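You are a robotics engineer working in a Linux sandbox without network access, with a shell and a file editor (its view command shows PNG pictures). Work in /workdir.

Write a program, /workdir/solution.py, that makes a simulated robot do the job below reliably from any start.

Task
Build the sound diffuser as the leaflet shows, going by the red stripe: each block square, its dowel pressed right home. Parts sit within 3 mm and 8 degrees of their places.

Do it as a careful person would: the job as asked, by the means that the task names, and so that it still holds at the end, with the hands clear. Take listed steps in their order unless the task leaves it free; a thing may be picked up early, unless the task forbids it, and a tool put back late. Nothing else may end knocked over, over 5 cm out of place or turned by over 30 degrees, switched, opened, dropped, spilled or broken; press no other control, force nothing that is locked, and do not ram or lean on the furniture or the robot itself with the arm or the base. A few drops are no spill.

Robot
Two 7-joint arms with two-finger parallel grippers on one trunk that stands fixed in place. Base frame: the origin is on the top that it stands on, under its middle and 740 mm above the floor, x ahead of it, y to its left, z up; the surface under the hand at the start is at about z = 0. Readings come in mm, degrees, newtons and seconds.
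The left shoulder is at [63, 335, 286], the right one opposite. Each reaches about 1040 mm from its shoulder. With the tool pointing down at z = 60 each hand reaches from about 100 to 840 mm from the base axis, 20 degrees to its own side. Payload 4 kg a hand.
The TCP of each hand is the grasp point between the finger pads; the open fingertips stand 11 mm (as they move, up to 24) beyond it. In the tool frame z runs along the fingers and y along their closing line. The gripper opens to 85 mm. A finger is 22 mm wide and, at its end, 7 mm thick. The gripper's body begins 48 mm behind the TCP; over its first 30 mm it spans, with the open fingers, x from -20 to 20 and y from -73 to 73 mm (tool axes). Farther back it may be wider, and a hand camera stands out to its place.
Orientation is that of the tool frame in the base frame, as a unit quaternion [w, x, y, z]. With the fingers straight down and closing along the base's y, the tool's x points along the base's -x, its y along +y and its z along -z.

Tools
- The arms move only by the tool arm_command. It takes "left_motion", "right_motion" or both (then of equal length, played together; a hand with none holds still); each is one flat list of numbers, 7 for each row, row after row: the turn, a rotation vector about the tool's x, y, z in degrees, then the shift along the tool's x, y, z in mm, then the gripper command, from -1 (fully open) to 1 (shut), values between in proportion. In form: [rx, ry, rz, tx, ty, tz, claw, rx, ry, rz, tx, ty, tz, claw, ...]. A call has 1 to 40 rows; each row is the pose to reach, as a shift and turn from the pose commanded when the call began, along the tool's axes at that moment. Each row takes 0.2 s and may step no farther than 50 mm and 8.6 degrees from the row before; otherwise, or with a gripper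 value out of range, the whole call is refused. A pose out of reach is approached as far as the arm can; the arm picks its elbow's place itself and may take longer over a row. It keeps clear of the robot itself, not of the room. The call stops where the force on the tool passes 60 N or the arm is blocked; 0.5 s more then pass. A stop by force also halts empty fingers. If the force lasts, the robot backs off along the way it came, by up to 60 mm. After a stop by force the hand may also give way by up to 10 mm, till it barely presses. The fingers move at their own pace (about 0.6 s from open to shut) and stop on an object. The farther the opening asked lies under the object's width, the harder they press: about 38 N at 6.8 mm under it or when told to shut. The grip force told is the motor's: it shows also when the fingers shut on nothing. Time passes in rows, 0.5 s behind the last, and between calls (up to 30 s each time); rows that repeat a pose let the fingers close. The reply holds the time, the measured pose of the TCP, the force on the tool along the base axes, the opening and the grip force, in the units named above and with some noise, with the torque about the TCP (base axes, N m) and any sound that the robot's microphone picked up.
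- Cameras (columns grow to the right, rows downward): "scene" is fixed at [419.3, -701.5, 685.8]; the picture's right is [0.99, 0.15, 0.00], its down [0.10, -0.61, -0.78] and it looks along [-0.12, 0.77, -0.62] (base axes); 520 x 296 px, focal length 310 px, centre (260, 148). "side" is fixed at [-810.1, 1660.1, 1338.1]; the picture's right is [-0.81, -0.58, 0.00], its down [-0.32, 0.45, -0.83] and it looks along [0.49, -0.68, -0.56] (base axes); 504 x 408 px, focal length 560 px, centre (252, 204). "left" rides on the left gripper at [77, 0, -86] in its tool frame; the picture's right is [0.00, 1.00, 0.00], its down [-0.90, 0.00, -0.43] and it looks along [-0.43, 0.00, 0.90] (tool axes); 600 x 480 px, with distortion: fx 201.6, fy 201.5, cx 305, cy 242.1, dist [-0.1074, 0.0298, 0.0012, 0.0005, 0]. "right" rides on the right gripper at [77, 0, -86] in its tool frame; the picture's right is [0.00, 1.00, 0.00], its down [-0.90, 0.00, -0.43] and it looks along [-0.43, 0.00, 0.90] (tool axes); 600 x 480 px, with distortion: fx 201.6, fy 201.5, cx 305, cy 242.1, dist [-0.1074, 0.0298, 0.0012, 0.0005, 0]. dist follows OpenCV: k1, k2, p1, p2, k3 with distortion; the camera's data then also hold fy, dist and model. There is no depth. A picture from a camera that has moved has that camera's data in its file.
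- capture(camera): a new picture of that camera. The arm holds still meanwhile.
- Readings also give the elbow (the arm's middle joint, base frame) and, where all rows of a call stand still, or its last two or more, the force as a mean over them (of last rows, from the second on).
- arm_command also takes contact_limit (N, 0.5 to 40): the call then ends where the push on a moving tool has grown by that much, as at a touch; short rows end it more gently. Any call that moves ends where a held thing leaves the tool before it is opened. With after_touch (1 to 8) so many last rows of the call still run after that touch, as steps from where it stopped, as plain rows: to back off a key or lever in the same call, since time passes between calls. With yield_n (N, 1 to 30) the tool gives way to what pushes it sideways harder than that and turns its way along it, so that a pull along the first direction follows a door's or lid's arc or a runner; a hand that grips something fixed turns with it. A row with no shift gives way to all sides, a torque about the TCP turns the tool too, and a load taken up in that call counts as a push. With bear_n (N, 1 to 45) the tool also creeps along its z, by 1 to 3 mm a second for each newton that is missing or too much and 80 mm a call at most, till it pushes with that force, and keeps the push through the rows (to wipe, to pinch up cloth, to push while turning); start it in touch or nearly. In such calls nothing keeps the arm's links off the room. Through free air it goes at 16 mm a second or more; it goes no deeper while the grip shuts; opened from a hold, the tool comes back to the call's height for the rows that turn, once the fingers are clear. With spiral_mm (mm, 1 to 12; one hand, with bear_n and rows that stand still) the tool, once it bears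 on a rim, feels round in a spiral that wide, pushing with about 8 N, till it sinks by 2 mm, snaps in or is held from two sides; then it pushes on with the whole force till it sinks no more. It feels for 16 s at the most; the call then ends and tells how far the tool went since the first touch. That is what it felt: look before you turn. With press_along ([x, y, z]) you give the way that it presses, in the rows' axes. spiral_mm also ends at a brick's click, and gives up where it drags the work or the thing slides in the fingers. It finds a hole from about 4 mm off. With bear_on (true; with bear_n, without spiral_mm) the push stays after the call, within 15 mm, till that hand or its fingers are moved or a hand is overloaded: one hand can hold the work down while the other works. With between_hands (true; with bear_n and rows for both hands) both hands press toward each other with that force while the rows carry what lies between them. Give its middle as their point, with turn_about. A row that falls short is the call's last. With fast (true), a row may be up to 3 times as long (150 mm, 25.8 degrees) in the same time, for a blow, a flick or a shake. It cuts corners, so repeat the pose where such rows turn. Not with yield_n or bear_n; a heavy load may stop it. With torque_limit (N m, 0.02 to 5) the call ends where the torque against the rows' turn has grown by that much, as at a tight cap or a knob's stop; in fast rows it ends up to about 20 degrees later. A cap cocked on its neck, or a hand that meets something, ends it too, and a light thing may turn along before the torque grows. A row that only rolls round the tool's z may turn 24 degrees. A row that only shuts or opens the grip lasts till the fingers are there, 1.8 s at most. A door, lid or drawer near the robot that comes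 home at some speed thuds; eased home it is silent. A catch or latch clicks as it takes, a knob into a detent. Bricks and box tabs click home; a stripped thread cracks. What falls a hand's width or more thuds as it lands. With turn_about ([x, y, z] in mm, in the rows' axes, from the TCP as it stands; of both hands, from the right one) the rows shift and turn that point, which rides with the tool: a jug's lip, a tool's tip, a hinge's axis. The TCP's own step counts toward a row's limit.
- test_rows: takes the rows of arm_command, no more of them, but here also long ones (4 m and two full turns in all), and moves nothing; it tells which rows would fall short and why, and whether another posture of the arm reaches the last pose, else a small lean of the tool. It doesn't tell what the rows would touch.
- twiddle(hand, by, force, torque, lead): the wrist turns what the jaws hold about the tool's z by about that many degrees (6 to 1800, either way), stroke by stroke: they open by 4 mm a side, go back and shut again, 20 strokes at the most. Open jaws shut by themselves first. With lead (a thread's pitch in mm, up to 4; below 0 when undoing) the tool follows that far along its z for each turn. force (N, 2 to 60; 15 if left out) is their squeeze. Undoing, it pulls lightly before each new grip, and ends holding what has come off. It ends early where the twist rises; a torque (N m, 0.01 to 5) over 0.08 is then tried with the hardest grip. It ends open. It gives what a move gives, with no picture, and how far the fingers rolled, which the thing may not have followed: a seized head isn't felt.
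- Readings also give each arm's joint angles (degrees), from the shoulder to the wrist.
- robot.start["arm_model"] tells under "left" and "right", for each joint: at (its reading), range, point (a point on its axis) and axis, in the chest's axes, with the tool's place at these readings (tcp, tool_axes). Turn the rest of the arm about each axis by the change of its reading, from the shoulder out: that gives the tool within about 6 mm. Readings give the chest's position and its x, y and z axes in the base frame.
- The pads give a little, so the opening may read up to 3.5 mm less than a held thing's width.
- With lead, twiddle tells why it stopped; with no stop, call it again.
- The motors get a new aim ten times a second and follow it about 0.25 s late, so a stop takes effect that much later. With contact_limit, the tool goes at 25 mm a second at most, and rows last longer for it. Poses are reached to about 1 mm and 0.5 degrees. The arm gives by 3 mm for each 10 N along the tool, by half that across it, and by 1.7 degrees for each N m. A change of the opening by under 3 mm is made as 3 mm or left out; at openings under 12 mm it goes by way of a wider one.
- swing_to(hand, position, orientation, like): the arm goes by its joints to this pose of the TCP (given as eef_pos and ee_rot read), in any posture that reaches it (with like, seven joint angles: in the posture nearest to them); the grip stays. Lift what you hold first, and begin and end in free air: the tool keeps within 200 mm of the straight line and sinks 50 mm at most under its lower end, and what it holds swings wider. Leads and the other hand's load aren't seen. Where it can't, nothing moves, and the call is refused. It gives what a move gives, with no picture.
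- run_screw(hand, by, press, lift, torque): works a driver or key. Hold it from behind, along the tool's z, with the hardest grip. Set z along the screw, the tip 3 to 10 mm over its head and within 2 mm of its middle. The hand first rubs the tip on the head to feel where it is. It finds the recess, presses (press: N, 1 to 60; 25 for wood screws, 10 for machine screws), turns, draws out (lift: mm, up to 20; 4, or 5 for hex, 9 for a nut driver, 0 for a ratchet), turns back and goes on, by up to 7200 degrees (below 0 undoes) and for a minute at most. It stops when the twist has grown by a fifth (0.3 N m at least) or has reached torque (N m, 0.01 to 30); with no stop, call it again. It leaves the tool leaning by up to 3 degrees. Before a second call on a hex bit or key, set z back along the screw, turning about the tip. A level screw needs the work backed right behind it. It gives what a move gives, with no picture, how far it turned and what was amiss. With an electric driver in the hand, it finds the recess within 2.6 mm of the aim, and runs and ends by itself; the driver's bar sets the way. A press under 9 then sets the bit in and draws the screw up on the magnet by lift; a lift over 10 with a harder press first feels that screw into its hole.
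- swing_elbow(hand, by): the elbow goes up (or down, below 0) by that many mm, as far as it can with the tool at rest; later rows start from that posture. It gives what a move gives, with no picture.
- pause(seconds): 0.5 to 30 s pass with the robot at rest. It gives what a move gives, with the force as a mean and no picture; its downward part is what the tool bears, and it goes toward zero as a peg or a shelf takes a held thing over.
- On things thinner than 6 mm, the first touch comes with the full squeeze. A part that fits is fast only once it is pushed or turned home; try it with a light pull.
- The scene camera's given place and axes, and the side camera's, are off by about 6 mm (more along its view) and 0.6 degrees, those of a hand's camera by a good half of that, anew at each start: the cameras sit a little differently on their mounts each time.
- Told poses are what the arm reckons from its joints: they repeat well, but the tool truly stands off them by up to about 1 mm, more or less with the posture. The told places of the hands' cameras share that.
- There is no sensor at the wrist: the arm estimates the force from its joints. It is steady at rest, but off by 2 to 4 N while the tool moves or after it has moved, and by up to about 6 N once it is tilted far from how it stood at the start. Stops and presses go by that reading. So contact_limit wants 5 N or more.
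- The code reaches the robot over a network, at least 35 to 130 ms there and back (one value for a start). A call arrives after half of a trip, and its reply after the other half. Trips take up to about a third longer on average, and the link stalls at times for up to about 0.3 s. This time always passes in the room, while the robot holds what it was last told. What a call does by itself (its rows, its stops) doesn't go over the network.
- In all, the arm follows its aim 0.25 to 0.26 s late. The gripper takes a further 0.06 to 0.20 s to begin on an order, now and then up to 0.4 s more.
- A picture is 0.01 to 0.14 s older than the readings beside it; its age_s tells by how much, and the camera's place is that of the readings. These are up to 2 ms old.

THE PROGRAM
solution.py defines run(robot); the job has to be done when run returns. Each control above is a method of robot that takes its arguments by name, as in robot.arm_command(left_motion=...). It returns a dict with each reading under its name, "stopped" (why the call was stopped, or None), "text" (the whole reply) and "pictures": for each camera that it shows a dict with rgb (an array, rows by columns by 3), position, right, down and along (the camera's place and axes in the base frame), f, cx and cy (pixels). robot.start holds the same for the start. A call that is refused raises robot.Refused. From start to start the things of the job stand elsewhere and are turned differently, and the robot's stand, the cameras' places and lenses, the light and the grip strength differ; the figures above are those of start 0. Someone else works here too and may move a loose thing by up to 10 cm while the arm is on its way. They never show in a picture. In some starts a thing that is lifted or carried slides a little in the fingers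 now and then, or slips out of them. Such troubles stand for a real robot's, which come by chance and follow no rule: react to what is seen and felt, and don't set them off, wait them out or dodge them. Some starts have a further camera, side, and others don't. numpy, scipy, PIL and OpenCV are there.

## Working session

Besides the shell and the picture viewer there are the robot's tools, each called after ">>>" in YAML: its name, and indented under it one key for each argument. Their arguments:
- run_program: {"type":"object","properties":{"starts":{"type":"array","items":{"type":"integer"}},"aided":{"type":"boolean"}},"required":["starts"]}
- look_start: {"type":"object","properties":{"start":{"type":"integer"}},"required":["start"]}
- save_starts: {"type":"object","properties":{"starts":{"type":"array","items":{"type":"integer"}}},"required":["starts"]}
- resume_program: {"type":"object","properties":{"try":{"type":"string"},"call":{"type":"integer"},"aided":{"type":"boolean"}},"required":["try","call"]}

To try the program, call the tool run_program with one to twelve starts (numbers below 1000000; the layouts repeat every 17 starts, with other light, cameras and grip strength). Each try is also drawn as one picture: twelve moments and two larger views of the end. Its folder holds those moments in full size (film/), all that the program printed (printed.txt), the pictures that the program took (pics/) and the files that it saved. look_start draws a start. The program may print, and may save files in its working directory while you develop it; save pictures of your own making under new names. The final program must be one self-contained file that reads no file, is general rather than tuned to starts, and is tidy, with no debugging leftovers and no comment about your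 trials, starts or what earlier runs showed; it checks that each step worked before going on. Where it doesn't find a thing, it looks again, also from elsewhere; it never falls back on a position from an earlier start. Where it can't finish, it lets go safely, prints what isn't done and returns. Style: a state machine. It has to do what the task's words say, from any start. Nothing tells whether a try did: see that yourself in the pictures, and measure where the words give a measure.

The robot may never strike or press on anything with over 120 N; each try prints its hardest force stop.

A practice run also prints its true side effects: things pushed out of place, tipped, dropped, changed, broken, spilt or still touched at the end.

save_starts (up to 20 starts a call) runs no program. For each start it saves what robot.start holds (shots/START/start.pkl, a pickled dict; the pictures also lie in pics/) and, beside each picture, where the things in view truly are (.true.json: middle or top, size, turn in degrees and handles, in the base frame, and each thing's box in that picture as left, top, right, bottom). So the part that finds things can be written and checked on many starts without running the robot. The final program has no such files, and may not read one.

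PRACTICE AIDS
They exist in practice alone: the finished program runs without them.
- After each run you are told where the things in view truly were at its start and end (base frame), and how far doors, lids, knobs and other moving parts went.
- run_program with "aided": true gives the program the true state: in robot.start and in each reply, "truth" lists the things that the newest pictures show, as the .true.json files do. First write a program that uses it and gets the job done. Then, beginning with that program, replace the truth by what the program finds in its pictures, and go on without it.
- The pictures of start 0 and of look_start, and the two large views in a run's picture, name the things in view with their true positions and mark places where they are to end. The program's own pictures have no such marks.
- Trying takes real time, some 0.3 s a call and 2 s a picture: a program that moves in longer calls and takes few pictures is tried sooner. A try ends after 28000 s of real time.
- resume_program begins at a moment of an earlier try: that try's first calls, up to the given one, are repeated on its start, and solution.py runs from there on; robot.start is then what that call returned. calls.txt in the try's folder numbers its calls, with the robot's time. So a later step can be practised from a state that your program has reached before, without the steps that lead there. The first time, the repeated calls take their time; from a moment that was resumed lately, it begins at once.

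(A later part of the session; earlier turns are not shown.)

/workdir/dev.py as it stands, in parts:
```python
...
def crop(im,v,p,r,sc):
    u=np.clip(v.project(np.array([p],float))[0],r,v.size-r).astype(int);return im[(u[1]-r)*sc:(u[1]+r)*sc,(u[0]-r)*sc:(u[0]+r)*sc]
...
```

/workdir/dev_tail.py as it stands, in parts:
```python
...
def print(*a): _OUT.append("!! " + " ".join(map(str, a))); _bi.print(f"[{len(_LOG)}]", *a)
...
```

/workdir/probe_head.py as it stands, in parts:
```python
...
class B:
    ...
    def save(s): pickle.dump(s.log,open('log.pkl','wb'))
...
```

>>> run_program:
  starts: [102,103,104,105,106,107,108,109,110,111,112,113]

```text
start 102: the program ran to its end; ended at 650 s after 300 calls; force stops 0; side effects: none; picture: runs/018_start102/film.png
truly, at the start (base frame, mm): diffuser backing middle [306.0, 173.0, 10.0], turned -80.0 degrees; long block middle [290.0, 420.0, 59.0], turned -90.0 degrees; tall block middle [375.0, 470.0, 74.0], turned -90.0 degrees; short block middle [124.0, 477.0, 22.0], turned 89.0 degrees; medium block middle [205.0, 370.0, 44.0], turned -90.0 degrees; short block middle [107.0, -109.0, 22.0], turned -110.0 degrees; medium block middle [290.0, -80.0, 44.0], turned -90.0 degrees; long block middle [375.0, 370.0, 59.0], turned -90.0 degrees; short block middle [205.0, -30.0, 29.0], turned -90.0 degrees; tall block middle [484.0, -239.0, 20.0], turned 45.0 degrees; long block middle [490.0, -62.0, 20.0], turned -7.0 degrees; red mini jack plug middle [419.0, 650.0, 13.0], turned -90.0 degrees; block stand middle [290.0, -80.0, 10.0], turned -90.0 degrees; red mini jack plug middle [419.0, 680.0, 13.0], turned -90.0 degrees; yellow mini jack plug middle [419.0, 708.0, 13.0], turned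 -90.0 degrees; yellow mini jack plug middle [419.0, 738.0, 13.0], turned -90.0 degrees
truly, at the end (base frame, mm): diffuser backing middle [306.0, 174.0, 10.0], turned -81.0 degrees; long block middle [316.0, 112.0, 59.0], turned -81.0 degrees; tall block middle [351.0, 160.0, 74.0], turned -80.0 degrees; short block middle [254.0, 229.0, 29.0], turned 10.0 degrees; medium block middle [296.0, 236.0, 44.0], turned -80.0 degrees; short block middle [302.0, 194.0, 29.0], turned -170.0 degrees; medium block middle [309.0, 153.0, 44.0], turned -81.0 degrees; long block middle [344.0, 202.0, 59.0], turned -81.0 degrees; short block middle [358.0, 119.0, 29.0], turned -81.0 degrees; tall block middle [261.0, 188.0, 74.0], turned -171.0 degrees; long block middle [268.0, 146.0, 59.0], turned 9.0 degrees; block rack middle [290.0, 420.0, 10.0], turned -90.0 degrees; red synthesizer lead middle [296.0, 665.0, 10.0]; red mini jack plug middle [419.0, 650.0, 13.0], turned -90.0 degrees; yellow synthesizer lead middle [297.0, 723.0, 10.0]; red mini jack plug middle [419.0, 680.0, 13.0], turned -90.0 degrees
All ten blocks are home.

start 103: the program ran to its end; ended at 592 s after 291 calls; force stops 0; side effects: none; picture: runs/018_start103/film.png
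truly, at the start (base frame, mm): diffuser backing middle [312.0, -171.0, 10.0], turned 14.0 degrees; long block middle [289.0, 123.0, 59.0], turned -95.0 degrees; tall block middle [379.0, 165.0, 74.0], turned -95.0 degrees; short block middle [57.0, 112.0, 22.0], turned -104.0 degrees; medium block middle [200.0, 81.0, 44.0], turned -95.0 degrees; short block middle [124.0, -487.0, 22.0], turned -13.0 degrees; medium block middle [290.0, -380.0, 44.0], turned -90.0 degrees; long block middle [455.0, 71.0, 40.0], turned 88.0 degrees; short block middle [205.0, -330.0, 29.0], turned -90.0 degrees; tall block middle [497.0, -417.0, 20.0], turned -89.0 degrees; long block middle [375.0, -330.0, 59.0], turned -90.0 degrees; diffuser leaflet middle [566.0, -73.0, 133.0], turned -93.0 degrees; block stand middle [290.0, -380.0, 10.0], turned -90.0 degrees; block rack middle [289.0, 123.0, 10.0], turned -95.0 degrees
truly, at the end (base frame, mm): diffuser backing middle [311.0, -172.0, 10.0], turned 14.0 degrees; long block middle [342.0, -207.0, 59.0], turned -166.0 degrees; tall block middle [322.0, -126.0, 74.0], turned -166.0 degrees; short block middle [362.0, -115.0, 29.0], turned -166.0 degrees; medium block middle [332.0, -166.0, 44.0], turned -165.0 degrees; medium block middle [250.0, -187.0, 44.0], turned -76.0 degrees; long block middle [281.0, -135.0, 59.0], turned 15.0 degrees; short block middle [261.0, -228.0, 29.0], turned -76.0 degrees; tall block middle [301.0, -217.0, 74.0], turned -76.0 degrees; long block middle [372.0, -156.0, 59.0], turned -76.0 degrees; small lead board middle [320.0, 423.0, 4.0], turned -90.0 degrees; block stand middle [290.0, -380.0, 10.0], turned -90.0 degrees
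All ten blocks are home.

start 104: the program ran to its end; ended at 709 s after 322 calls; force stops 0; side effects: none; picture: runs/018_start104/film.png
truly, at the start (base frame, mm): diffuser backing middle [292.0, -121.0, 10.0], turned -110.0 degrees; long block middle [290.0, 120.0, 59.0], turned -90.0 degrees; tall block middle [374.0, 309.0, 26.0], turned -88.0 degrees; short block middle [107.0, 192.0, 22.0], turned -141.0 degrees; medium block middle [205.0, 70.0, 44.0], turned -90.0 degrees; short block middle [110.0, -468.0, 22.0], turned 30.0 degrees; medium block middle [290.0, -380.0, 44.0], turned -90.0 degrees; long block middle [492.0, 109.0, 20.0], turned 103.0 degrees; short block middle [208.0, -248.0, 20.0], turned 177.0 degrees; tall block middle [375.0, -430.0, 74.0], turned -90.0 degrees; long block middle [461.0, -304.0, 40.0], turned 178.0 degrees; diffuser leaflet middle [576.0, -162.0, 133.0], turned -89.0 degrees; block stand middle [290.0, -380.0, 10.0], turned -90.0 degrees; block rack middle [290.0, 120.0, 10.0], turned -90.0 degrees
truly, at the end (base frame, mm): diffuser backing middle [292.0, -121.0, 10.0], turned -110.0 degrees; long block middle [271.0, -181.0, 59.0], turned -109.0 degrees; tall block middle [260.0, -87.0, 74.0], turned 70.0 degrees; short block middle [274.0, -48.0, 29.0], turned 160.0 degrees; medium block middle [314.0, -62.0, 44.0], turned -109.0 degrees; short block middle [299.0, -101.0, 29.0], turned 70.0 degrees; medium block middle [285.0, -141.0, 44.0], turned -109.0 degrees; long block middle [339.0, -116.0, 59.0], turned -20.0 degrees; short block middle [311.0, -195.0, 29.0], turned 70.0 degrees; tall block middle [325.0, -155.0, 74.0], turned -109.0 degrees; long block middle [246.0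, -127.0, 59.0], turned 69.0 degrees; pink synthesizer lead middle [296.0, 481.0, 10.0]; yellow synthesizer lead middle [296.0, 423.0, 10.0]; small lead board middle [320.0, 423.0, 4.0], turned -90.0 degrees; pink mini jack plug middle [419.0, 496.0, 13.0], turned -90.0 degrees; block stand middle [290.0, -380.0, 10.0], turned -90.0 degrees
All ten blocks are home.

start 105: the program ran to its end; ended at 1067 s after 520 calls; force stops 0; side effects: none; picture: runs/018_start105/film.png
truly, at the start (base frame, mm): diffuser backing middle [314.0, -132.0, 10.0], turned -111.0 degrees; long block middle [290.0, 120.0, 59.0], turned -90.0 degrees; tall block middle [492.0, 246.0, 20.0], turned 119.0 degrees; short block middle [139.0, 190.0, 20.0], turned -112.0 degrees; medium block middle [205.0, 70.0, 44.0], turned -90.0 degrees; short block middle [90.0, -453.0, 22.0], turned -17.0 degrees; medium block middle [299.0, -384.0, 44.0], turned -83.0 degrees; long block middle [375.0, 70.0, 59.0], turned -90.0 degrees; short block middle [209.0, -344.0, 29.0], turned -83.0 degrees; tall block middle [389.0, -424.0, 74.0], turned -83.0 degrees; long block middle [378.0, -324.0, 59.0], turned -83.0 degrees; diffuser leaflet middle [557.0, -134.0, 133.0], turned -89.0 degrees; block stand middle [299.0, -384.0, 10.0], turned -83.0 degrees; block rack middle [290.0, 120.0, 10.0], turned -90.0 degrees
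truly, at the end (base frame, mm): diffuser backing middle [313.0, -132.0, 10.0], turned -111.0 degrees; long block middle [291.0, -191.0, 59.0], turned 159.0 degrees; tall block middle [345.0, -167.0, 74.0], turned 69.0 degrees; short block middle [321.0, -112.0, 29.0], turned 69.0 degrees; medium block middle [336.0, -73.0, 44.0], turned 69.0 degrees; short block middle [297.0, -58.0, 29.0], turned 69.0 degrees; medium block middle [306.0, -152.0, 44.0], turned -21.0 degrees; long block middle [267.0, -137.0, 59.0], turned -111.0 degrees; short block middle [330.0, -206.0, 29.0], turned -111.0 degrees; tall block middle [282.0, -97.0, 74.0], turned -21.0 degrees; long block middle [360.0, -127.0, 59.0], turned -22.0 degrees; pink synthesizer lead middle [296.0, 481.0, 10.0]; yellow synthesizer lead middle [297.0, 423.0, 10.0]; small lead board middle [320.0, 423.0, 4.0], turned -90.0 degrees; pink mini jack plug middle [419.0, 496.0, 13.0], turned -90.0 degrees; block stand middle [299.0, -384.0, 10.0], turned -83.0 degrees
grip: the medium block has slipped out of the fingers
carry: the medium block has slipped out of the fingers
carry: the long block has slipped out of the fingers
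carry: the long block has slipped out of the fingers
All ten blocks are home.

start 106: the program ran to its end; ended at 622 s after 302 calls; force stops 0; side effects: none; picture: runs/018_start106/film.png
truly, at the start (base frame, mm): diffuser backing middle [302.0, -81.0, 10.0], turned -57.0 degrees; long block middle [290.0, 170.0, 59.0], turned -90.0 degrees; tall block middle [291.0, 335.0, 25.0], turned 92.0 degrees; short block middle [94.0, 221.0, 22.0], turned -164.0 degrees; medium block middle [205.0, 120.0, 44.0], turned -90.0 degrees; short block middle [158.0, -385.0, 21.0], turned 42.0 degrees; medium block middle [289.0, -331.0, 44.0], turned -86.0 degrees; long block middle [477.0, 198.0, 20.0], turned -45.0 degrees; short block middle [201.0, -287.0, 29.0], turned -86.0 degrees; tall block middle [492.0, -387.0, 20.0], turned 92.0 degrees; long block middle [370.0, -275.0, 59.0], turned -86.0 degrees; diffuser leaflet middle [574.0, -66.0, 133.0], turned -90.0 degrees; block stand middle [289.0, -331.0, 10.0], turned -86.0 degrees; block rack middle [290.0, 170.0, 10.0], turned -90.0 degrees
truly, at the end (base frame, mm): diffuser backing middle [302.0, -82.0, 10.0], turned -57.0 degrees; long block middle [337.0, -134.0, 59.0], turned -147.0 degrees; tall block middle [255.0, -88.0, 74.0], turned 33.0 degrees; short block middle [372.0, -111.0, 29.0], turned 124.0 degrees; medium block middle [314.0, -99.0, 44.0], turned -147.0 degrees; short block middle [291.0, -64.0, 29.0], turned 33.0 degrees; medium block middle [268.0, -29.0, 44.0], turned -57.0 degrees; long block middle [326.0, -41.0, 59.0], turned -147.0 degrees; short block middle [233.0, -52.0, 29.0], turned -56.0 degrees; tall block middle [349.0, -76.0, 74.0], turned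 -147.0 degrees; long block middle [279.0, -122.0, 59.0], turned -57.0 degrees; pink synthesizer lead middle [296.0, 531.0, 10.0]; yellow synthesizer lead middle [297.0, 473.0, 10.0]; small lead board middle [320.0, 473.0, 4.0], turned -90.0 degrees; red synthesizer lead middle [296.0, 415.0, 10.0]; pink mini jack plug middle [419.0, 516.0, 13.0], turned -90.0 degrees
All ten blocks are home.

start 107: the program ran to its end; ended at 544 s after 289 calls; force stops 0; side effects: none; picture: runs/018_start107/film.png
truly, at the start (base frame, mm): diffuser backing middle [294.0, 181.0, 10.0], turned 80.0 degrees; long block middle [290.0, 420.0, 59.0], turned -90.0 degrees; tall block middle [375.0, 470.0, 74.0], turned -90.0 degrees; short block middle [85.0, 475.0, 22.0], turned 170.0 degrees; medium block middle [205.0, 370.0, 44.0], turned -90.0 degrees; short block middle [93.0, -112.0, 22.0], turned 13.0 degrees; medium block middle [310.0, -83.0, 44.0], turned -92.0 degrees; long block middle [375.0, 370.0, 59.0], turned -90.0 degrees; short block middle [227.0, -30.0, 29.0], turned -92.0 degrees; tall block middle [393.0, -136.0, 74.0], turned -92.0 degrees; long block middle [411.0, 75.0, 20.0], turned -23.0 degrees; diffuser leaflet middle [560.0, 147.0, 133.0], turned -92.0 degrees; block stand middle [310.0, -83.0, 10.0], turned -92.0 degrees; block rack middle [290.0, 420.0, 10.0], turned -90.0 degrees; red mini jack plug middle [419.0, 650.0, 13.0], turned -90.0 degrees; red mini jack plug middle [419.0, 680.0, 13.0], turned -90.0 degrees
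truly, at the end (base frame, mm): diffuser backing middle [294.0, 182.0, 10.0], turned 80.0 degrees; long block middle [306.0, 243.0, 59.0], turned -100.0 degrees; tall block middle [257.0, 209.0, 74.0], turned 170.0 degrees; short block middle [263.0, 251.0, 29.0], turned 81.0 degrees; medium block middle [298.0, 202.0, 44.0], turned -100.0 degrees; short block middle [324.0, 112.0, 29.0], turned 80.0 degrees; medium block middle [283.0, 120.0, 44.0], turned -100.0 degrees; long block middle [339.0, 195.0, 59.0], turned -100.0 degrees; short block middle [290.0, 161.0, 29.0], turned -100.0 degrees; tall block middle [332.0, 154.0, 74.0], turned -100.0 degrees; long block middle [249.0, 168.0, 59.0], turned 79.0 degrees; block rack middle [290.0, 420.0, 10.0], turned -90.0 degrees; red synthesizer lead middle [296.0, 665.0, 10.0]; red mini jack plug middle [419.0, 650.0, 13.0], turned -90.0 degrees; yellow synthesizer lead middle [296.0, 723.0, 10.0]; red mini jack plug middle [419.0, 680.0, 13.0], turned -90.0 degrees
All ten blocks are home.

start 108: the program ran to its end; ended at 770 s after 363 calls; force stops 0; side effects: none; picture: runs/018_start108/film.png
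truly, at the start (base frame, mm): diffuser backing middle [254.0, -73.0, 10.0], turned -53.0 degrees; long block middle [290.0, 170.0, 59.0], turned -90.0 degrees; tall block middle [375.0, 220.0, 74.0], turned -90.0 degrees; short block middle [79.0, 163.0, 22.0], turned -22.0 degrees; medium block middle [205.0, 120.0, 44.0], turned -90.0 degrees; short block middle [106.0, -427.0, 22.0], turned 19.0 degrees; medium block middle [290.0, -330.0, 44.0], turned -90.0 degrees; long block middle [375.0, 120.0, 59.0], turned -90.0 degrees; short block middle [205.0, -280.0, 29.0], turned -90.0 degrees; tall block middle [375.0, -380.0, 74.0], turned -90.0 degrees; long block middle [375.0, -280.0, 59.0], turned -90.0 degrees; diffuser leaflet middle [547.0, 20.0, 133.0], turned -89.0 degrees; block stand middle [290.0, -330.0, 10.0], turned -90.0 degrees; block rack middle [290.0, 170.0, 10.0], turned -90.0 degrees
truly, at the end (base frame, mm): diffuser backing middle [254.0, -73.0, 10.0], turned -53.0 degrees; long block middle [292.0, -124.0, 59.0], turned -53.0 degrees; tall block middle [207.0, -81.0, 74.0], turned -143.0 degrees; short block middle [183.0, -48.0, 29.0], turned -53.0 degrees; medium block middle [266.0, -90.0, 44.0], turned -53.0 degrees; short block middle [241.0, -56.0, 29.0], turned 37.0 degrees; medium block middle [216.0, -23.0, 44.0], turned -53.0 degrees; long block middle [275.0, -31.0, 59.0], turned -143.0 degrees; short block middle [325.0, -99.0, 29.0], turned -54.0 degrees; tall block middle [300.0, -65.0, 74.0], turned -53.0 degrees; long block middle [233.0, -116.0, 59.0], turned -54.0 degrees; pink synthesizer lead middle [296.0, 531.0, 10.0]; yellow synthesizer lead middle [297.0, 473.0, 10.0]; small lead board middle [320.0, 473.0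, 4.0], turned -90.0 degrees; red synthesizer lead middle [296.0, 415.0, 10.0]; pink mini jack plug middle [419.0, 516.0, 13.0], turned -90.0 degrees
grip: the short block was not caught
All ten blocks are home.

start 109: the program ran to its end; ended at 666 s after 319 calls; force stops 0; side effects: none; picture: runs/018_start109/film.png
truly, at the start (base frame, mm): diffuser backing middle [274.0, -133.0, 10.0], turned -91.0 degrees; long block middle [290.0, 120.0, 59.0], turned -90.0 degrees; tall block middle [522.0, 198.0, 20.0], turned 127.0 degrees; short block middle [65.0, 180.0, 22.0], turned 73.0 degrees; medium block middle [205.0, 70.0, 44.0], turned -90.0 degrees; short block middle [205.0, -506.0, 20.0], turned 51.0 degrees; medium block middle [290.0, -380.0, 44.0], turned -90.0 degrees; long block middle [353.0, -3.0, 34.0], turned 89.0 degrees; short block middle [177.0, -278.0, 19.0], turned -174.0 degrees; tall block middle [375.0, -430.0, 74.0], turned -90.0 degrees; long block middle [454.0, -304.0, 41.0], turned 87.0 degrees; diffuser leaflet middle [566.0, -160.0, 133.0], turned -90.0 degrees; block stand middle [290.0, -380.0, 10.0], turned -90.0 degrees; block rack middle [290.0, 120.0, 10.0], turned -90.0 degrees
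truly, at the end (base frame, mm): diffuser backing middle [274.0, -133.0, 10.0], turned -91.0 degrees; long block middle [232.0, -153.0, 59.0], turned 178.0 degrees; tall block middle [316.0, -155.0, 74.0], turned 89.0 degrees; short block middle [234.0, -69.0, 29.0], turned -1.0 degrees; medium block middle [276.0, -70.0, 44.0], turned -91.0 degrees; short block middle [315.0, -197.0, 29.0], turned 179.0 degrees; medium block middle [274.0, -154.0, 44.0], turned -91.0 degrees; long block middle [317.0, -112.0, 59.0], turned 89.0 degrees; short block middle [275.0, -112.0, 29.0], turned -92.0 degrees; tall block middle [233.0, -110.0, 74.0], turned -91.0 degrees; long block middle [273.0, -196.0, 59.0], turned -91.0 degrees; pink synthesizer lead middle [296.0, 481.0, 10.0]; yellow synthesizer lead middle [296.0, 423.0, 10.0]; small lead board middle [320.0, 423.0, 4.0], turned -90.0 degrees; pink mini jack plug middle [419.0, 496.0, 13.0], turned -90.0 degrees; block stand middle [290.0, -380.0, 10.0], turned -90.0 degrees
All ten blocks are home.

start 110: the program ran to its end; ended at 593 s after 313 calls; force stops 0; side effects: none; picture: runs/018_start110/film.png
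truly, at the start (base frame, mm): diffuser backing middle [289.0, -144.0, 10.0], turned 3.0 degrees; long block middle [286.0, 128.0, 59.0], turned -90.0 degrees; tall block middle [371.0, 177.0, 74.0], turned -90.0 degrees; short block middle [66.0, 184.0, 22.0], turned 87.0 degrees; medium block middle [201.0, 78.0, 44.0], turned -90.0 degrees; short block middle [116.0, -422.0, 22.0], turned 45.0 degrees; medium block middle [290.0, -380.0, 44.0], turned -90.0 degrees; long block middle [371.0, 77.0, 59.0], turned -90.0 degrees; short block middle [246.0, -273.0, 22.0], turned -90.0 degrees; tall block middle [375.0, -430.0, 74.0], turned -90.0 degrees; long block middle [438.0, -238.0, 20.0], turned 74.0 degrees; diffuser leaflet middle [577.0, -143.0, 133.0], turned -90.0 degrees; block stand middle [290.0, -380.0, 10.0], turned -90.0 degrees; block rack middle [286.0, 128.0, 10.0], turned -90.0 degrees
truly, at the end (base frame, mm): diffuser backing middle [289.0, -144.0, 10.0], turned 3.0 degrees; long block middle [265.0, -103.0, 59.0], turned -86.0 degrees; tall block middle [270.0, -187.0, 74.0], turned -177.0 degrees; short block middle [349.0, -98.0, 29.0], turned 3.0 degrees; medium block middle [226.0, -148.0, 44.0], turned -86.0 degrees; short block middle [228.0, -190.0, 29.0], turned 93.0 degrees; medium block middle [309.0, -143.0, 44.0], turned -87.0 degrees; long block middle [352.0, -140.0, 59.0], turned -86.0 degrees; short block middle [268.0, -145.0, 29.0], turned -86.0 degrees; tall block middle [307.0, -101.0, 74.0], turned 4.0 degrees; long block middle [312.0, -185.0, 59.0], turned -176.0 degrees; pink synthesizer lead middle [296.0, 481.0, 10.0]; yellow synthesizer lead middle [297.0, 423.0, 10.0]; small lead board middle [320.0, 423.0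, 4.0], turned -90.0 degrees; pink mini jack plug middle [419.0, 496.0, 13.0], turned -90.0 degrees; block stand middle [290.0, -380.0, 10.0], turned -90.0 degrees
All ten blocks are home.

start 111: the program ran to its end; ended at 689 s after 335 calls; force stops 0; side effects: none; picture: runs/018_start111/film.png
truly, at the start (base frame, mm): diffuser backing middle [257.0, -129.0, 10.0], turned -178.0 degrees; long block middle [290.0, 120.0, 59.0], turned -90.0 degrees; tall block middle [375.0, 170.0, 74.0], turned -90.0 degrees; short block middle [52.0, 157.0, 22.0], turned 62.0 degrees; medium block middle [214.0, -4.0, 27.0], turned -76.0 degrees; short block middle [139.0, -380.0, 20.0], turned 70.0 degrees; medium block middle [291.0, -391.0, 44.0], turned -94.0 degrees; long block middle [375.0, 70.0, 59.0], turned -90.0 degrees; short block middle [209.0, -336.0, 29.0], turned -94.0 degrees; tall block middle [513.0, -371.0, 22.0], turned 85.0 degrees; long block middle [379.0, -346.0, 59.0], turned -94.0 degrees; diffuser leaflet middle [570.0, -147.0, 133.0], turned -95.0 degrees; block stand middle [291.0, -391.0, 10.0], turned -94.0 degrees; block rack middle [290.0, 120.0, 10.0], turned -90.0 degrees
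truly, at the end (base frame, mm): diffuser backing middle [257.0, -130.0, 10.0], turned -178.0 degrees; long block middle [194.0, -131.0, 59.0], turned -88.0 degrees; tall block middle [277.0, -87.0, 74.0], turned -88.0 degrees; short block middle [318.0, -86.0, 29.0], turned 2.0 degrees; medium block middle [236.0, -130.0, 44.0], turned -88.0 degrees; short block middle [278.0, -129.0, 29.0], turned -88.0 degrees; medium block middle [320.0, -127.0, 44.0], turned -88.0 degrees; long block middle [235.0, -88.0, 59.0], turned -89.0 degrees; short block middle [195.0, -174.0, 29.0], turned -88.0 degrees; tall block middle [238.0, -172.0, 74.0], turned -88.0 degrees; long block middle [279.0, -171.0, 59.0], turned -89.0 degrees; pink synthesizer lead middle [296.0, 481.0, 10.0]; yellow synthesizer lead middle [297.0, 423.0, 10.0]; small lead board middle [320.0, 423.0, 4.0], turned -90.0 degrees; block stand middle [291.0, -391.0, 10.0], turned -94.0 degrees; pink mini jack plug middle [419.0, 496.0, 13.0], turned -90.0 degrees
All ten blocks are home.

start 112: the program ran to its end; ended at 756 s after 366 calls; force stops 0; side effects: none; picture: runs/018_start112/film.png
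truly, at the start (base frame, mm): diffuser backing middle [225.0, -117.0, 10.0], turned -90.0 degrees; long block middle [282.0, 110.0, 59.0], turned -95.0 degrees; tall block middle [371.0, 153.0, 74.0], turned -95.0 degrees; short block middle [70.0, 149.0, 22.0], turned 145.0 degrees; medium block middle [193.0, 0.0, 36.0], turned 5.0 degrees; short block middle [104.0, -491.0, 22.0], turned -172.0 degrees; medium block middle [290.0, -380.0, 44.0], turned -90.0 degrees; long block middle [362.0, 53.0, 59.0], turned -95.0 degrees; short block middle [184.0, -256.0, 19.0], turned -8.0 degrees; tall block middle [470.0, -532.0, 20.0], turned 22.0 degrees; long block middle [375.0, -330.0, 59.0], turned -90.0 degrees; diffuser leaflet middle [559.0, -91.0, 133.0], turned -84.0 degrees; block stand middle [290.0, -380.0, 10.0], turned -90.0 degrees; block rack middle [282.0, 110.0, 10.0], turned -95.0 degrees
truly, at the end (base frame, mm): diffuser backing middle [225.0, -117.0, 10.0], turned -90.0 degrees; long block middle [183.0, -138.0, 59.0], turned -90.0 degrees; tall block middle [267.0, -139.0, 74.0], turned -90.0 degrees; short block middle [225.0, -96.0, 29.0], turned 90.0 degrees; medium block middle [225.0, -54.0, 44.0], turned -91.0 degrees; short block middle [183.0, -54.0, 29.0], turned 0.0 degrees; medium block middle [225.0, -138.0, 44.0], turned 0.0 degrees; long block middle [267.0, -96.0, 59.0], turned -91.0 degrees; short block middle [267.0, -180.0, 29.0], turned -90.0 degrees; tall block middle [184.0, -96.0, 74.0], turned 0.0 degrees; long block middle [225.0, -181.0, 59.0], turned -90.0 degrees; pink synthesizer lead middle [296.0, 481.0, 10.0]; yellow synthesizer lead middle [296.0, 423.0, 10.0]; small lead board middle [320.0, 423.0, 4.0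], turned -90.0 degrees; block stand middle [290.0, -380.0, 10.0], turned -90.0 degrees; red synthesizer lead middle [296.0, 365.0, 10.0]
grip: the short block has slipped out of the fingers
All ten blocks are home.

start 113: the program ran to its end; ended at 771 s after 351 calls; force stops 0; side effects: none; picture: runs/018_start113/film.png
truly, at the start (base frame, mm): diffuser backing middle [321.0, -170.0, 10.0], turned -5.0 degrees; long block middle [290.0, 120.0, 59.0], turned -90.0 degrees; tall block middle [501.0, 177.0, 20.0], turned -104.0 degrees; short block middle [198.0, 255.0, 20.0], turned -124.0 degrees; medium block middle [221.0, -29.0, 20.0], turned 155.0 degrees; short block middle [119.0, -467.0, 22.0], turned -91.0 degrees; medium block middle [290.0, -380.0, 44.0], turned -90.0 degrees; long block middle [375.0, 70.0, 59.0], turned -90.0 degrees; short block middle [205.0, -330.0, 29.0], turned -90.0 degrees; tall block middle [507.0, -421.0, 20.0], turned 103.0 degrees; long block middle [462.0, -371.0, 20.0], turned 97.0 degrees; diffuser leaflet middle [573.0, -118.0, 133.0], turned -89.0 degrees; block rack middle [290.0, 120.0, 10.0], turned -90.0 degrees; block stand middle [290.0, -380.0, 10.0], turned -90.0 degrees; red mini jack plug middle [419.0, 350.0, 13.0], turned -90.0 degrees
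truly, at the end (base frame, mm): diffuser backing middle [321.0, -171.0, 10.0], turned -5.0 degrees; long block middle [338.0, -215.0, 59.0], turned -96.0 degrees; tall block middle [346.0, -130.0, 74.0], turned -95.0 degrees; short block middle [387.0, -135.0, 29.0], turned -6.0 degrees; medium block middle [342.0, -172.0, 44.0], turned 84.0 degrees; short block middle [300.0, -169.0, 29.0], turned -5.0 degrees; medium block middle [258.0, -165.0, 44.0], turned -96.0 degrees; long block middle [304.0, -127.0, 59.0], turned -96.0 degrees; short block middle [254.0, -207.0, 29.0], turned -96.0 degrees; tall block middle [296.0, -210.0, 74.0], turned 175.0 degrees; long block middle [383.0, -176.0, 59.0], turned -95.0 degrees; pink synthesizer lead middle [296.0, 481.0, 10.0]; yellow synthesizer lead middle [297.0, 423.0, 10.0]; small lead board middle [320.0, 423.0, 4.0], turned -90.0 degrees; pink mini jack plug middle [419.0, 496.0, 13.0], turned -90.0 degrees; block stand middle [290.0, -380.0, 10.0], turned -90.0 degrees
All ten blocks are home.
```

```bash
cd /workdir && ls runs | tail -15 && ls runs/018_start103 && ls runs/018_start103/pics | tail -8 && grep -c ok st_a.txt; grep -E 'STUCK|noway' st_a.txt | head; wc -l solution.py; pgrep -af t_stress
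```

```text
017_start39
017_start40
017_start42
018_start102
018_start103
018_start104
018_start105
018_start106
018_start107
018_start108
018_start109
018_start110
018_start111
018_start112
018_start113
calls.txt
film
film.png
pics
printed.txt
solution.py
315_right.json
315_right.png
318_right.json
318_right.png
325_right.json
325_right.png
331_right.json
331_right.png
294
92 STUCK medium [  42. -541.   20.] [-50.  87.   0.] leaf [ 382. -423.]  noway1 noway1 noway1 noway1 noway1 noway1 noway1 noway1 noway1 22s
197 ok tall [ 25. 251.  20.] [99. 14.  0.] leaf [-396. -395.]  noway1 *r12L *r8 8s
200 STUCK short [55. 91. 20.] [-70.  71.   0.] leaf [-167. -394.]  l5 r10 *r23L *r17L *l18L l12L r11L l7L l9L 21s
203 STUCK short [ 204. -239.   15.] [   0.    0. -100.] leaf [ 160. -257.]  *l22L *r21L *r20L r7L r10L r9L r7L l10L *r20L 22s
233 STUCK short [106.  42.  15.] [  -0.    0. -100.] leaf [ -88. -365.]  r7 *r24L *l21L *l20L r8L r10L r10L r5L l6L 25s
251 STUCK short [370. 416.  15.] [  -0.    0. -100.] leaf [-455.  -46.]  r10 *l22L *l21L *l23L l12L r11L l7L l9L r13L 21s
268 ok long [ 68. -93.  20.] [-62. -79.   0.] leaf [  17. -402.]  noway1 *l13 4s
296 STUCK short [ 429. -144.   15.] [  -0.   -0. -100.] leaf [-17. -37.]  l4 r10 *l21L *r21L *r20L l7L r8L r9L l8L 23s
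2246 solution.py
```

```bash
cd /workdir && ls runs/018_start103/film; ls -la runs/018_start103 runs/*.png 2>/dev/null | tail -20; cat runs/018_start103/printed.txt
```

```text
00_0s.png
01_40s.png
02_64s.png
03_85s.png
04_129s.png
05_166s.png
06_211s.png
07_270s.png
08_336s.png
09_399s.png
10_498s.png
11_592s.png
runs/018_start103:
total 1544
drwxr-xr-x  4 agent agent    4096 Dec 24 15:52 .
drwxr-xr-x 91 agent agent    4096 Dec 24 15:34 ..
-rw-r--r--  1 agent agent    6025 Jan  1  1970 calls.txt
drwxr-xr-x  2 agent agent    4096 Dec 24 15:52 film
-rw-r--r--  1 agent agent 1441978 Jan  1  1970 film.png
drwxr-xr-x  2 agent agent    4096 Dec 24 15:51 pics
-rw-r--r--  1 agent agent      25 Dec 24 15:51 printed.txt
-rw-r--r--  1 agent agent  105372 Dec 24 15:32 solution.py
All ten blocks are home.
```

View /workdir/runs/018_start103/film.png

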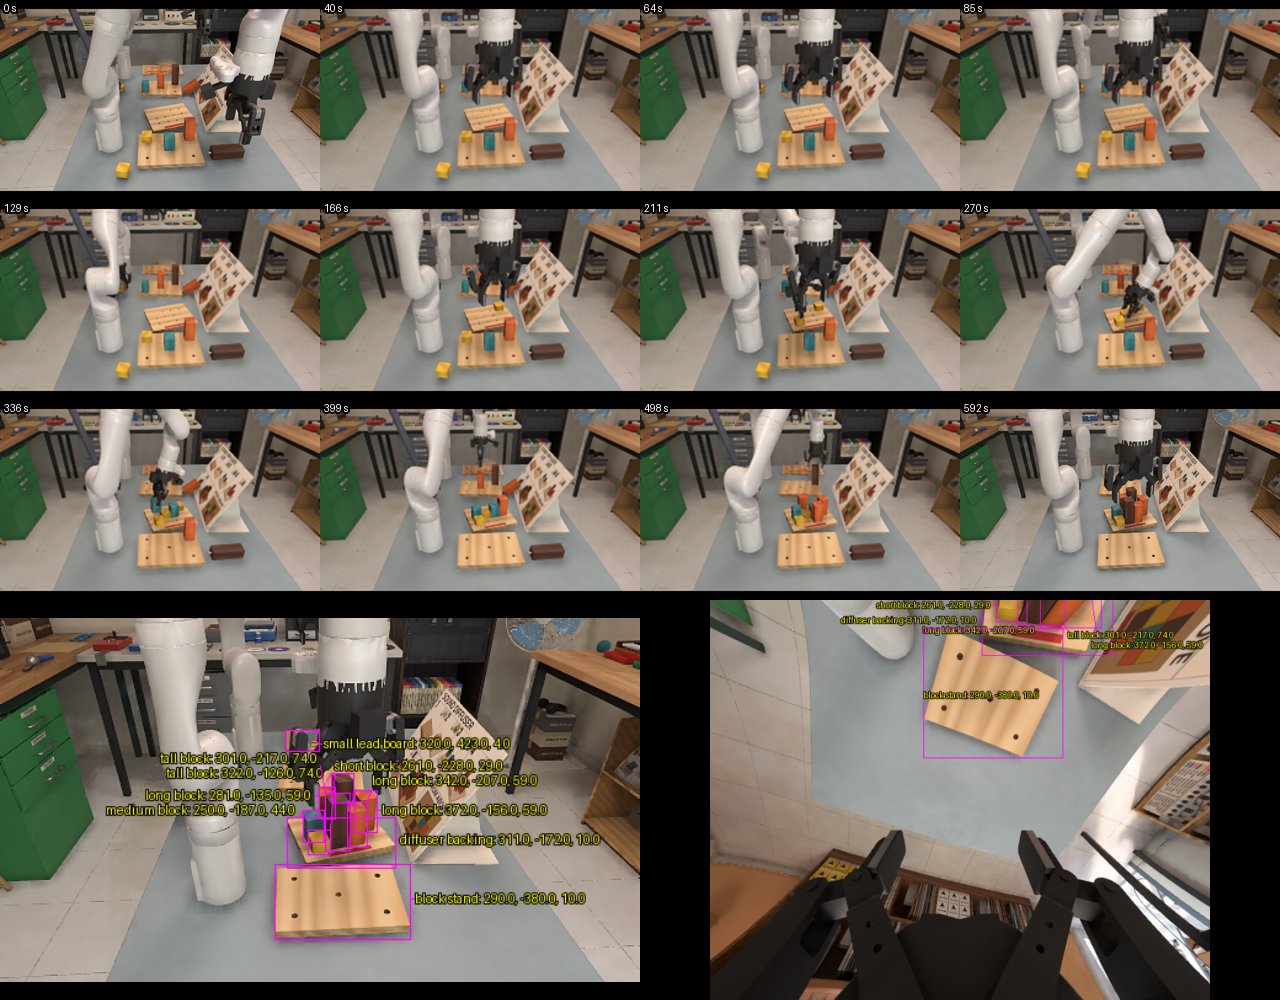

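```bash
cd /workdir && cmp solution.py runs/018_start103/solution.py && echo same; cat t_stress.py; wc -l src/*
```

```text
same
# one due block at a random pose: can the planner get it seated?
from dev import *
np.set_printoptions(precision=0,suppress=True,linewidth=200)
runs={int(d.split('start')[1])%17:os.path.basename(d) for d in sorted(glob.glob('runs/01[2357]_*'))}
def setq(a,q,o=None):
    a.link.readings[a.side+'_joint angles']=q
    if o: a.link.readings[a.side+'_opening']=o
def case(seed):
    rng=np.random.default_rng(seed);R=Run(runs[sorted(runs)[seed%len(runs)]])
    n=rng.choice([n for n,k in R.snap.items() if k['state']=='approach']);b,_=R.builder(n);t=b.table;blk=b.block
    for a in b.arms: setq(a,a.rest,85)
    bases=MAST+b.arms[0].kinematics.column+b.arms[1].kinematics.column
    while True:
        y=t.backing[1,3]+rng.uniform(-480,480)
        att=shift(z=20)@turn('z',rng.uniform(0,360))@turn('y',90) if rng.random()>(.3 if blk.kind=='short' else .05) else shift(z=blk.half[2])@turn('z',rng.uniform(0,360))@turn('y',180)
        p=shift(rng.uniform(20,600),y,0)@att
        g=t.ground[map_cells(apply(p,CORNERS*blk.half))]
        if np.ptp(g)>0 or abs(y)>640: continue
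        blk.pose=shift(z=g[0])@p
        if apply(inverse(t.leaflet),place_of(p)[None])[0,1]>0 and abs(apply(inverse(t.leaflet),place_of(p)[None])[0,0])<210: continue
        if blk.boxes.gap_to(t.boxes([blk])+bases)>1: break
    return b,blk,rng
def play(seed,verbose=False):
    b,blk,rng=case(seed);t=b.table;P=b.planner;p0=blk.pose;s='';t0=time.time();kind=blk.kind;ok=False
    for _ in range(9):
        j=P.next_seating(kind) or P.next_shifting(kind)
        if not j: break
        a=j.arm;setq(P.other(a),P.other(a).rest);setq(a,a.joints,j.opening)
        tool=j.block.pose@j.grip
        if not len(P.space(a).route(a.joints,j.joints,a.shape,rng)): s+=' noway1';P.setbacks.append(tool);continue
        if j.grips.width==WIDTH:
            q=a.kinematics.follow(a.kinematics.follow(j.joints[None],tool[None]),(shift(z=45)@tool)[None])[0]
            t.loose.remove(j.block);a.held=j.block;a.grip=j.grip;setq(a,q,40)
            if not len(P.space(a).route(q,j.placing.joints,a.shape,rng)): s+=' noway2'
            a.held=None;t.loose.append(j.block)
        setq(a,a.rest,52)
        s+=f" {'*' if j.block is blk else ''}{a.side[0]}{j.cost:.0f}{'' if j.placing.cell else 'L' if j.grips.width==WIDTH else 'T'}"
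        if verbose: print(s,place_of(j.placing.goal),100*j.placing.goal[:3,2])
        if j.placing.cell:
            t.filled.append(j.placing.cell);t.loose.remove(j.block)
            if j.block is blk: ok=True;break
        else: j.block.pose=j.placing.goal;j.block.times_shifted+=1
    print(seed,'ok' if ok else 'STUCK',kind,place_of(p0),100*p0[:3,2],'leaf',apply(inverse(t.leaflet),place_of(p0)[None])[0,:2],s,f'{time.time()-t0:.0f}s',flush=True)
if __name__=='__main__':
    for seed in eval(sys.argv[1]): play(seed,len(sys.argv)>2)
    59 src/a_head.py
   141 src/b_geometry.py
   132 src/c_arm.py
   313 src/d_view.py
   412 src/e_things.py
   178 src/f_table.py
   130 src/g_space.py
   157 src/h_motion.py
   327 src/i_plan.py
   410 src/j_builder.py
  2259 total
```

```bash
cd /workdir && python3 -c "
from PIL import Image
import glob
fs=sorted(glob.glob('runs/018_start103/pics/*.png'))[-4:]
print(fs)
W=Image.new('RGB',(1600,1280))
for i,f in enumerate(fs):
    im=Image.open(f).convert('RGB').resize((800,640),Image.LANCZOS);W.paste(im,((i%2)*800,(i//2)*640))
W.save('/tmp/e103.png')"; tail -12 runs/018_start103/calls.txt
```

```text
['runs/018_start103/pics/315_right.png', 'runs/018_start103/pics/318_right.png', 'runs/018_start103/pics/325_right.png', 'runs/018_start103/pics/331_right.png']
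280 571.1 s arm_command
281 574.2 s arm_command
282 575.6 s arm_command
283 578.5 s arm_command
284 579.5 s pause
285 579.6 s capture
286 581.4 s swing_to
287 585.0 s swing_to
288 586.6 s arm_command
289 587.7 s pause
290 587.8 s capture
291 591.7 s swing_to
```

View /tmp/e103.png

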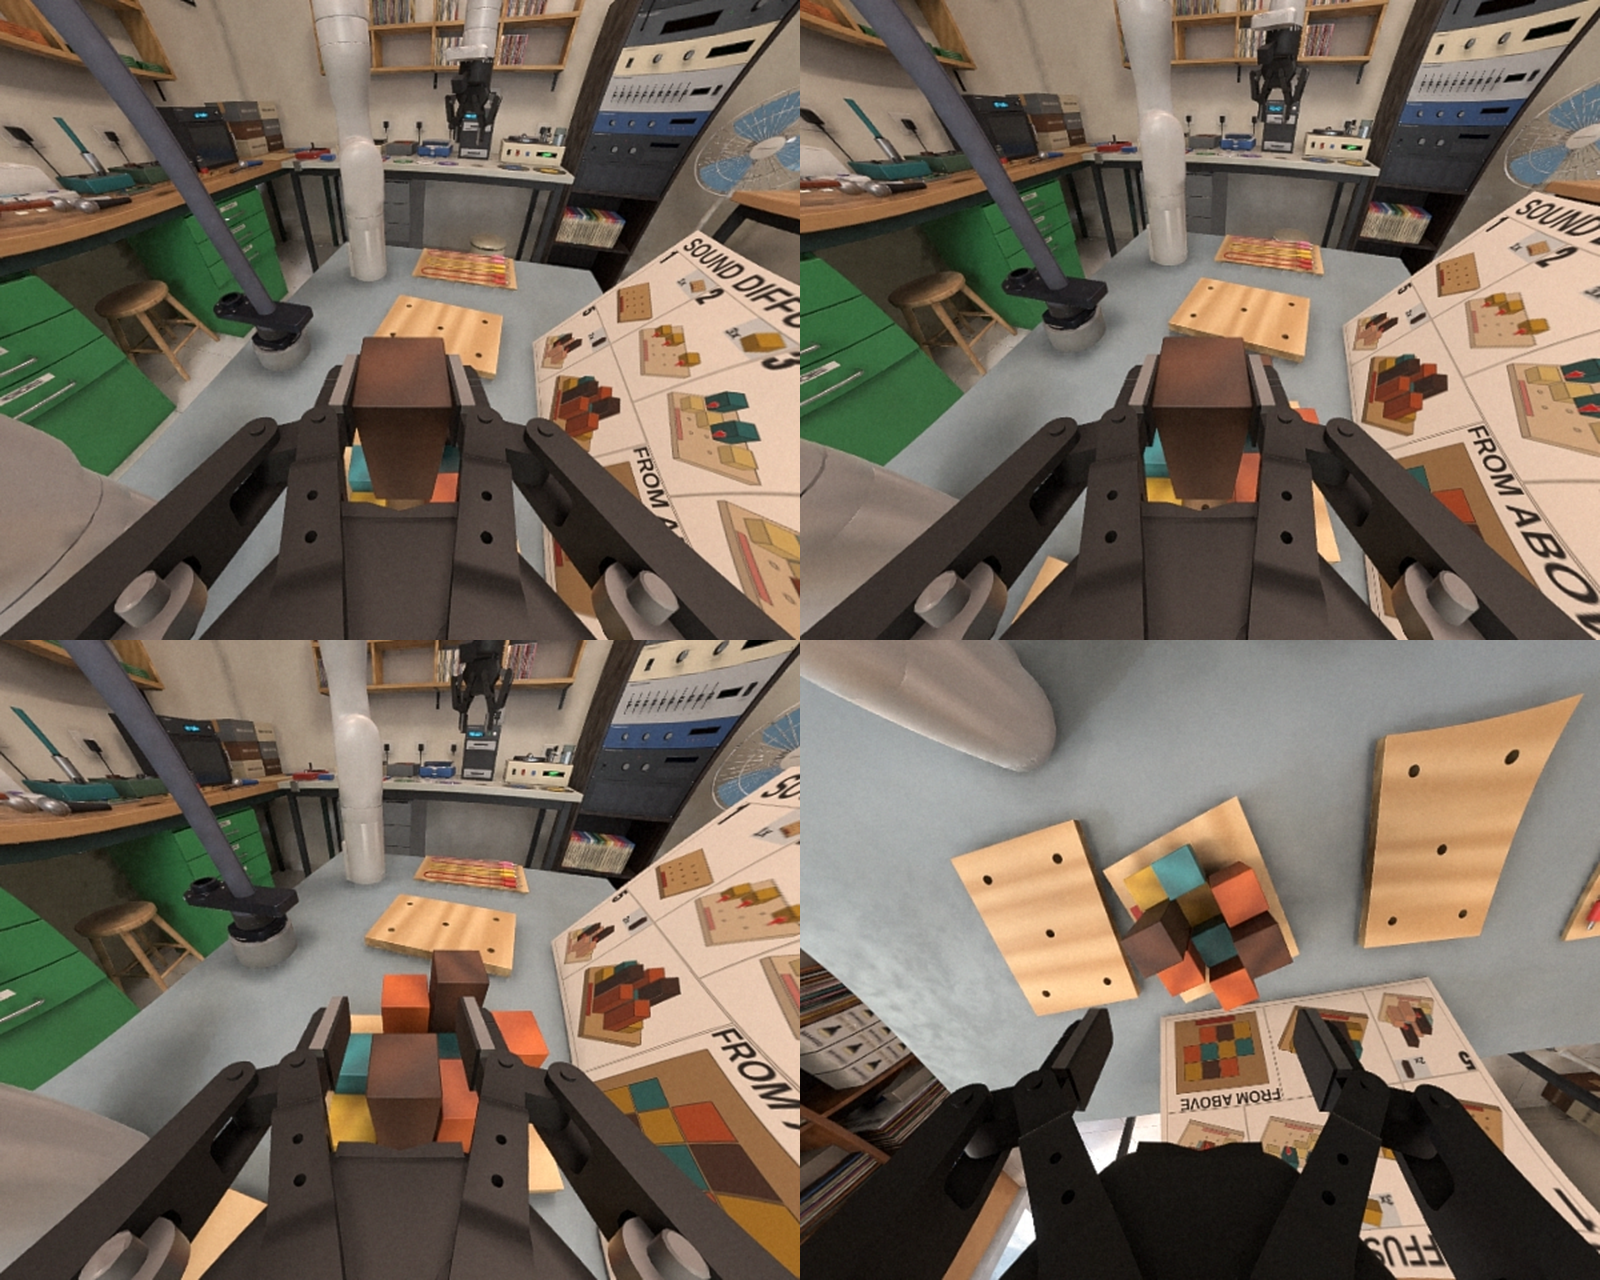

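```bash
cd /workdir && python3 -c "
from PIL import Image, ImageEnhance
im=Image.open('runs/018_start103/pics/331_right.png').convert('RGB').crop((210,100,430,370)).resize((880,1080),Image.LANCZOS)
ImageEnhance.Brightness(im).enhance(1.25).save('/tmp/e103.png')"
```

```text
(no output)
```

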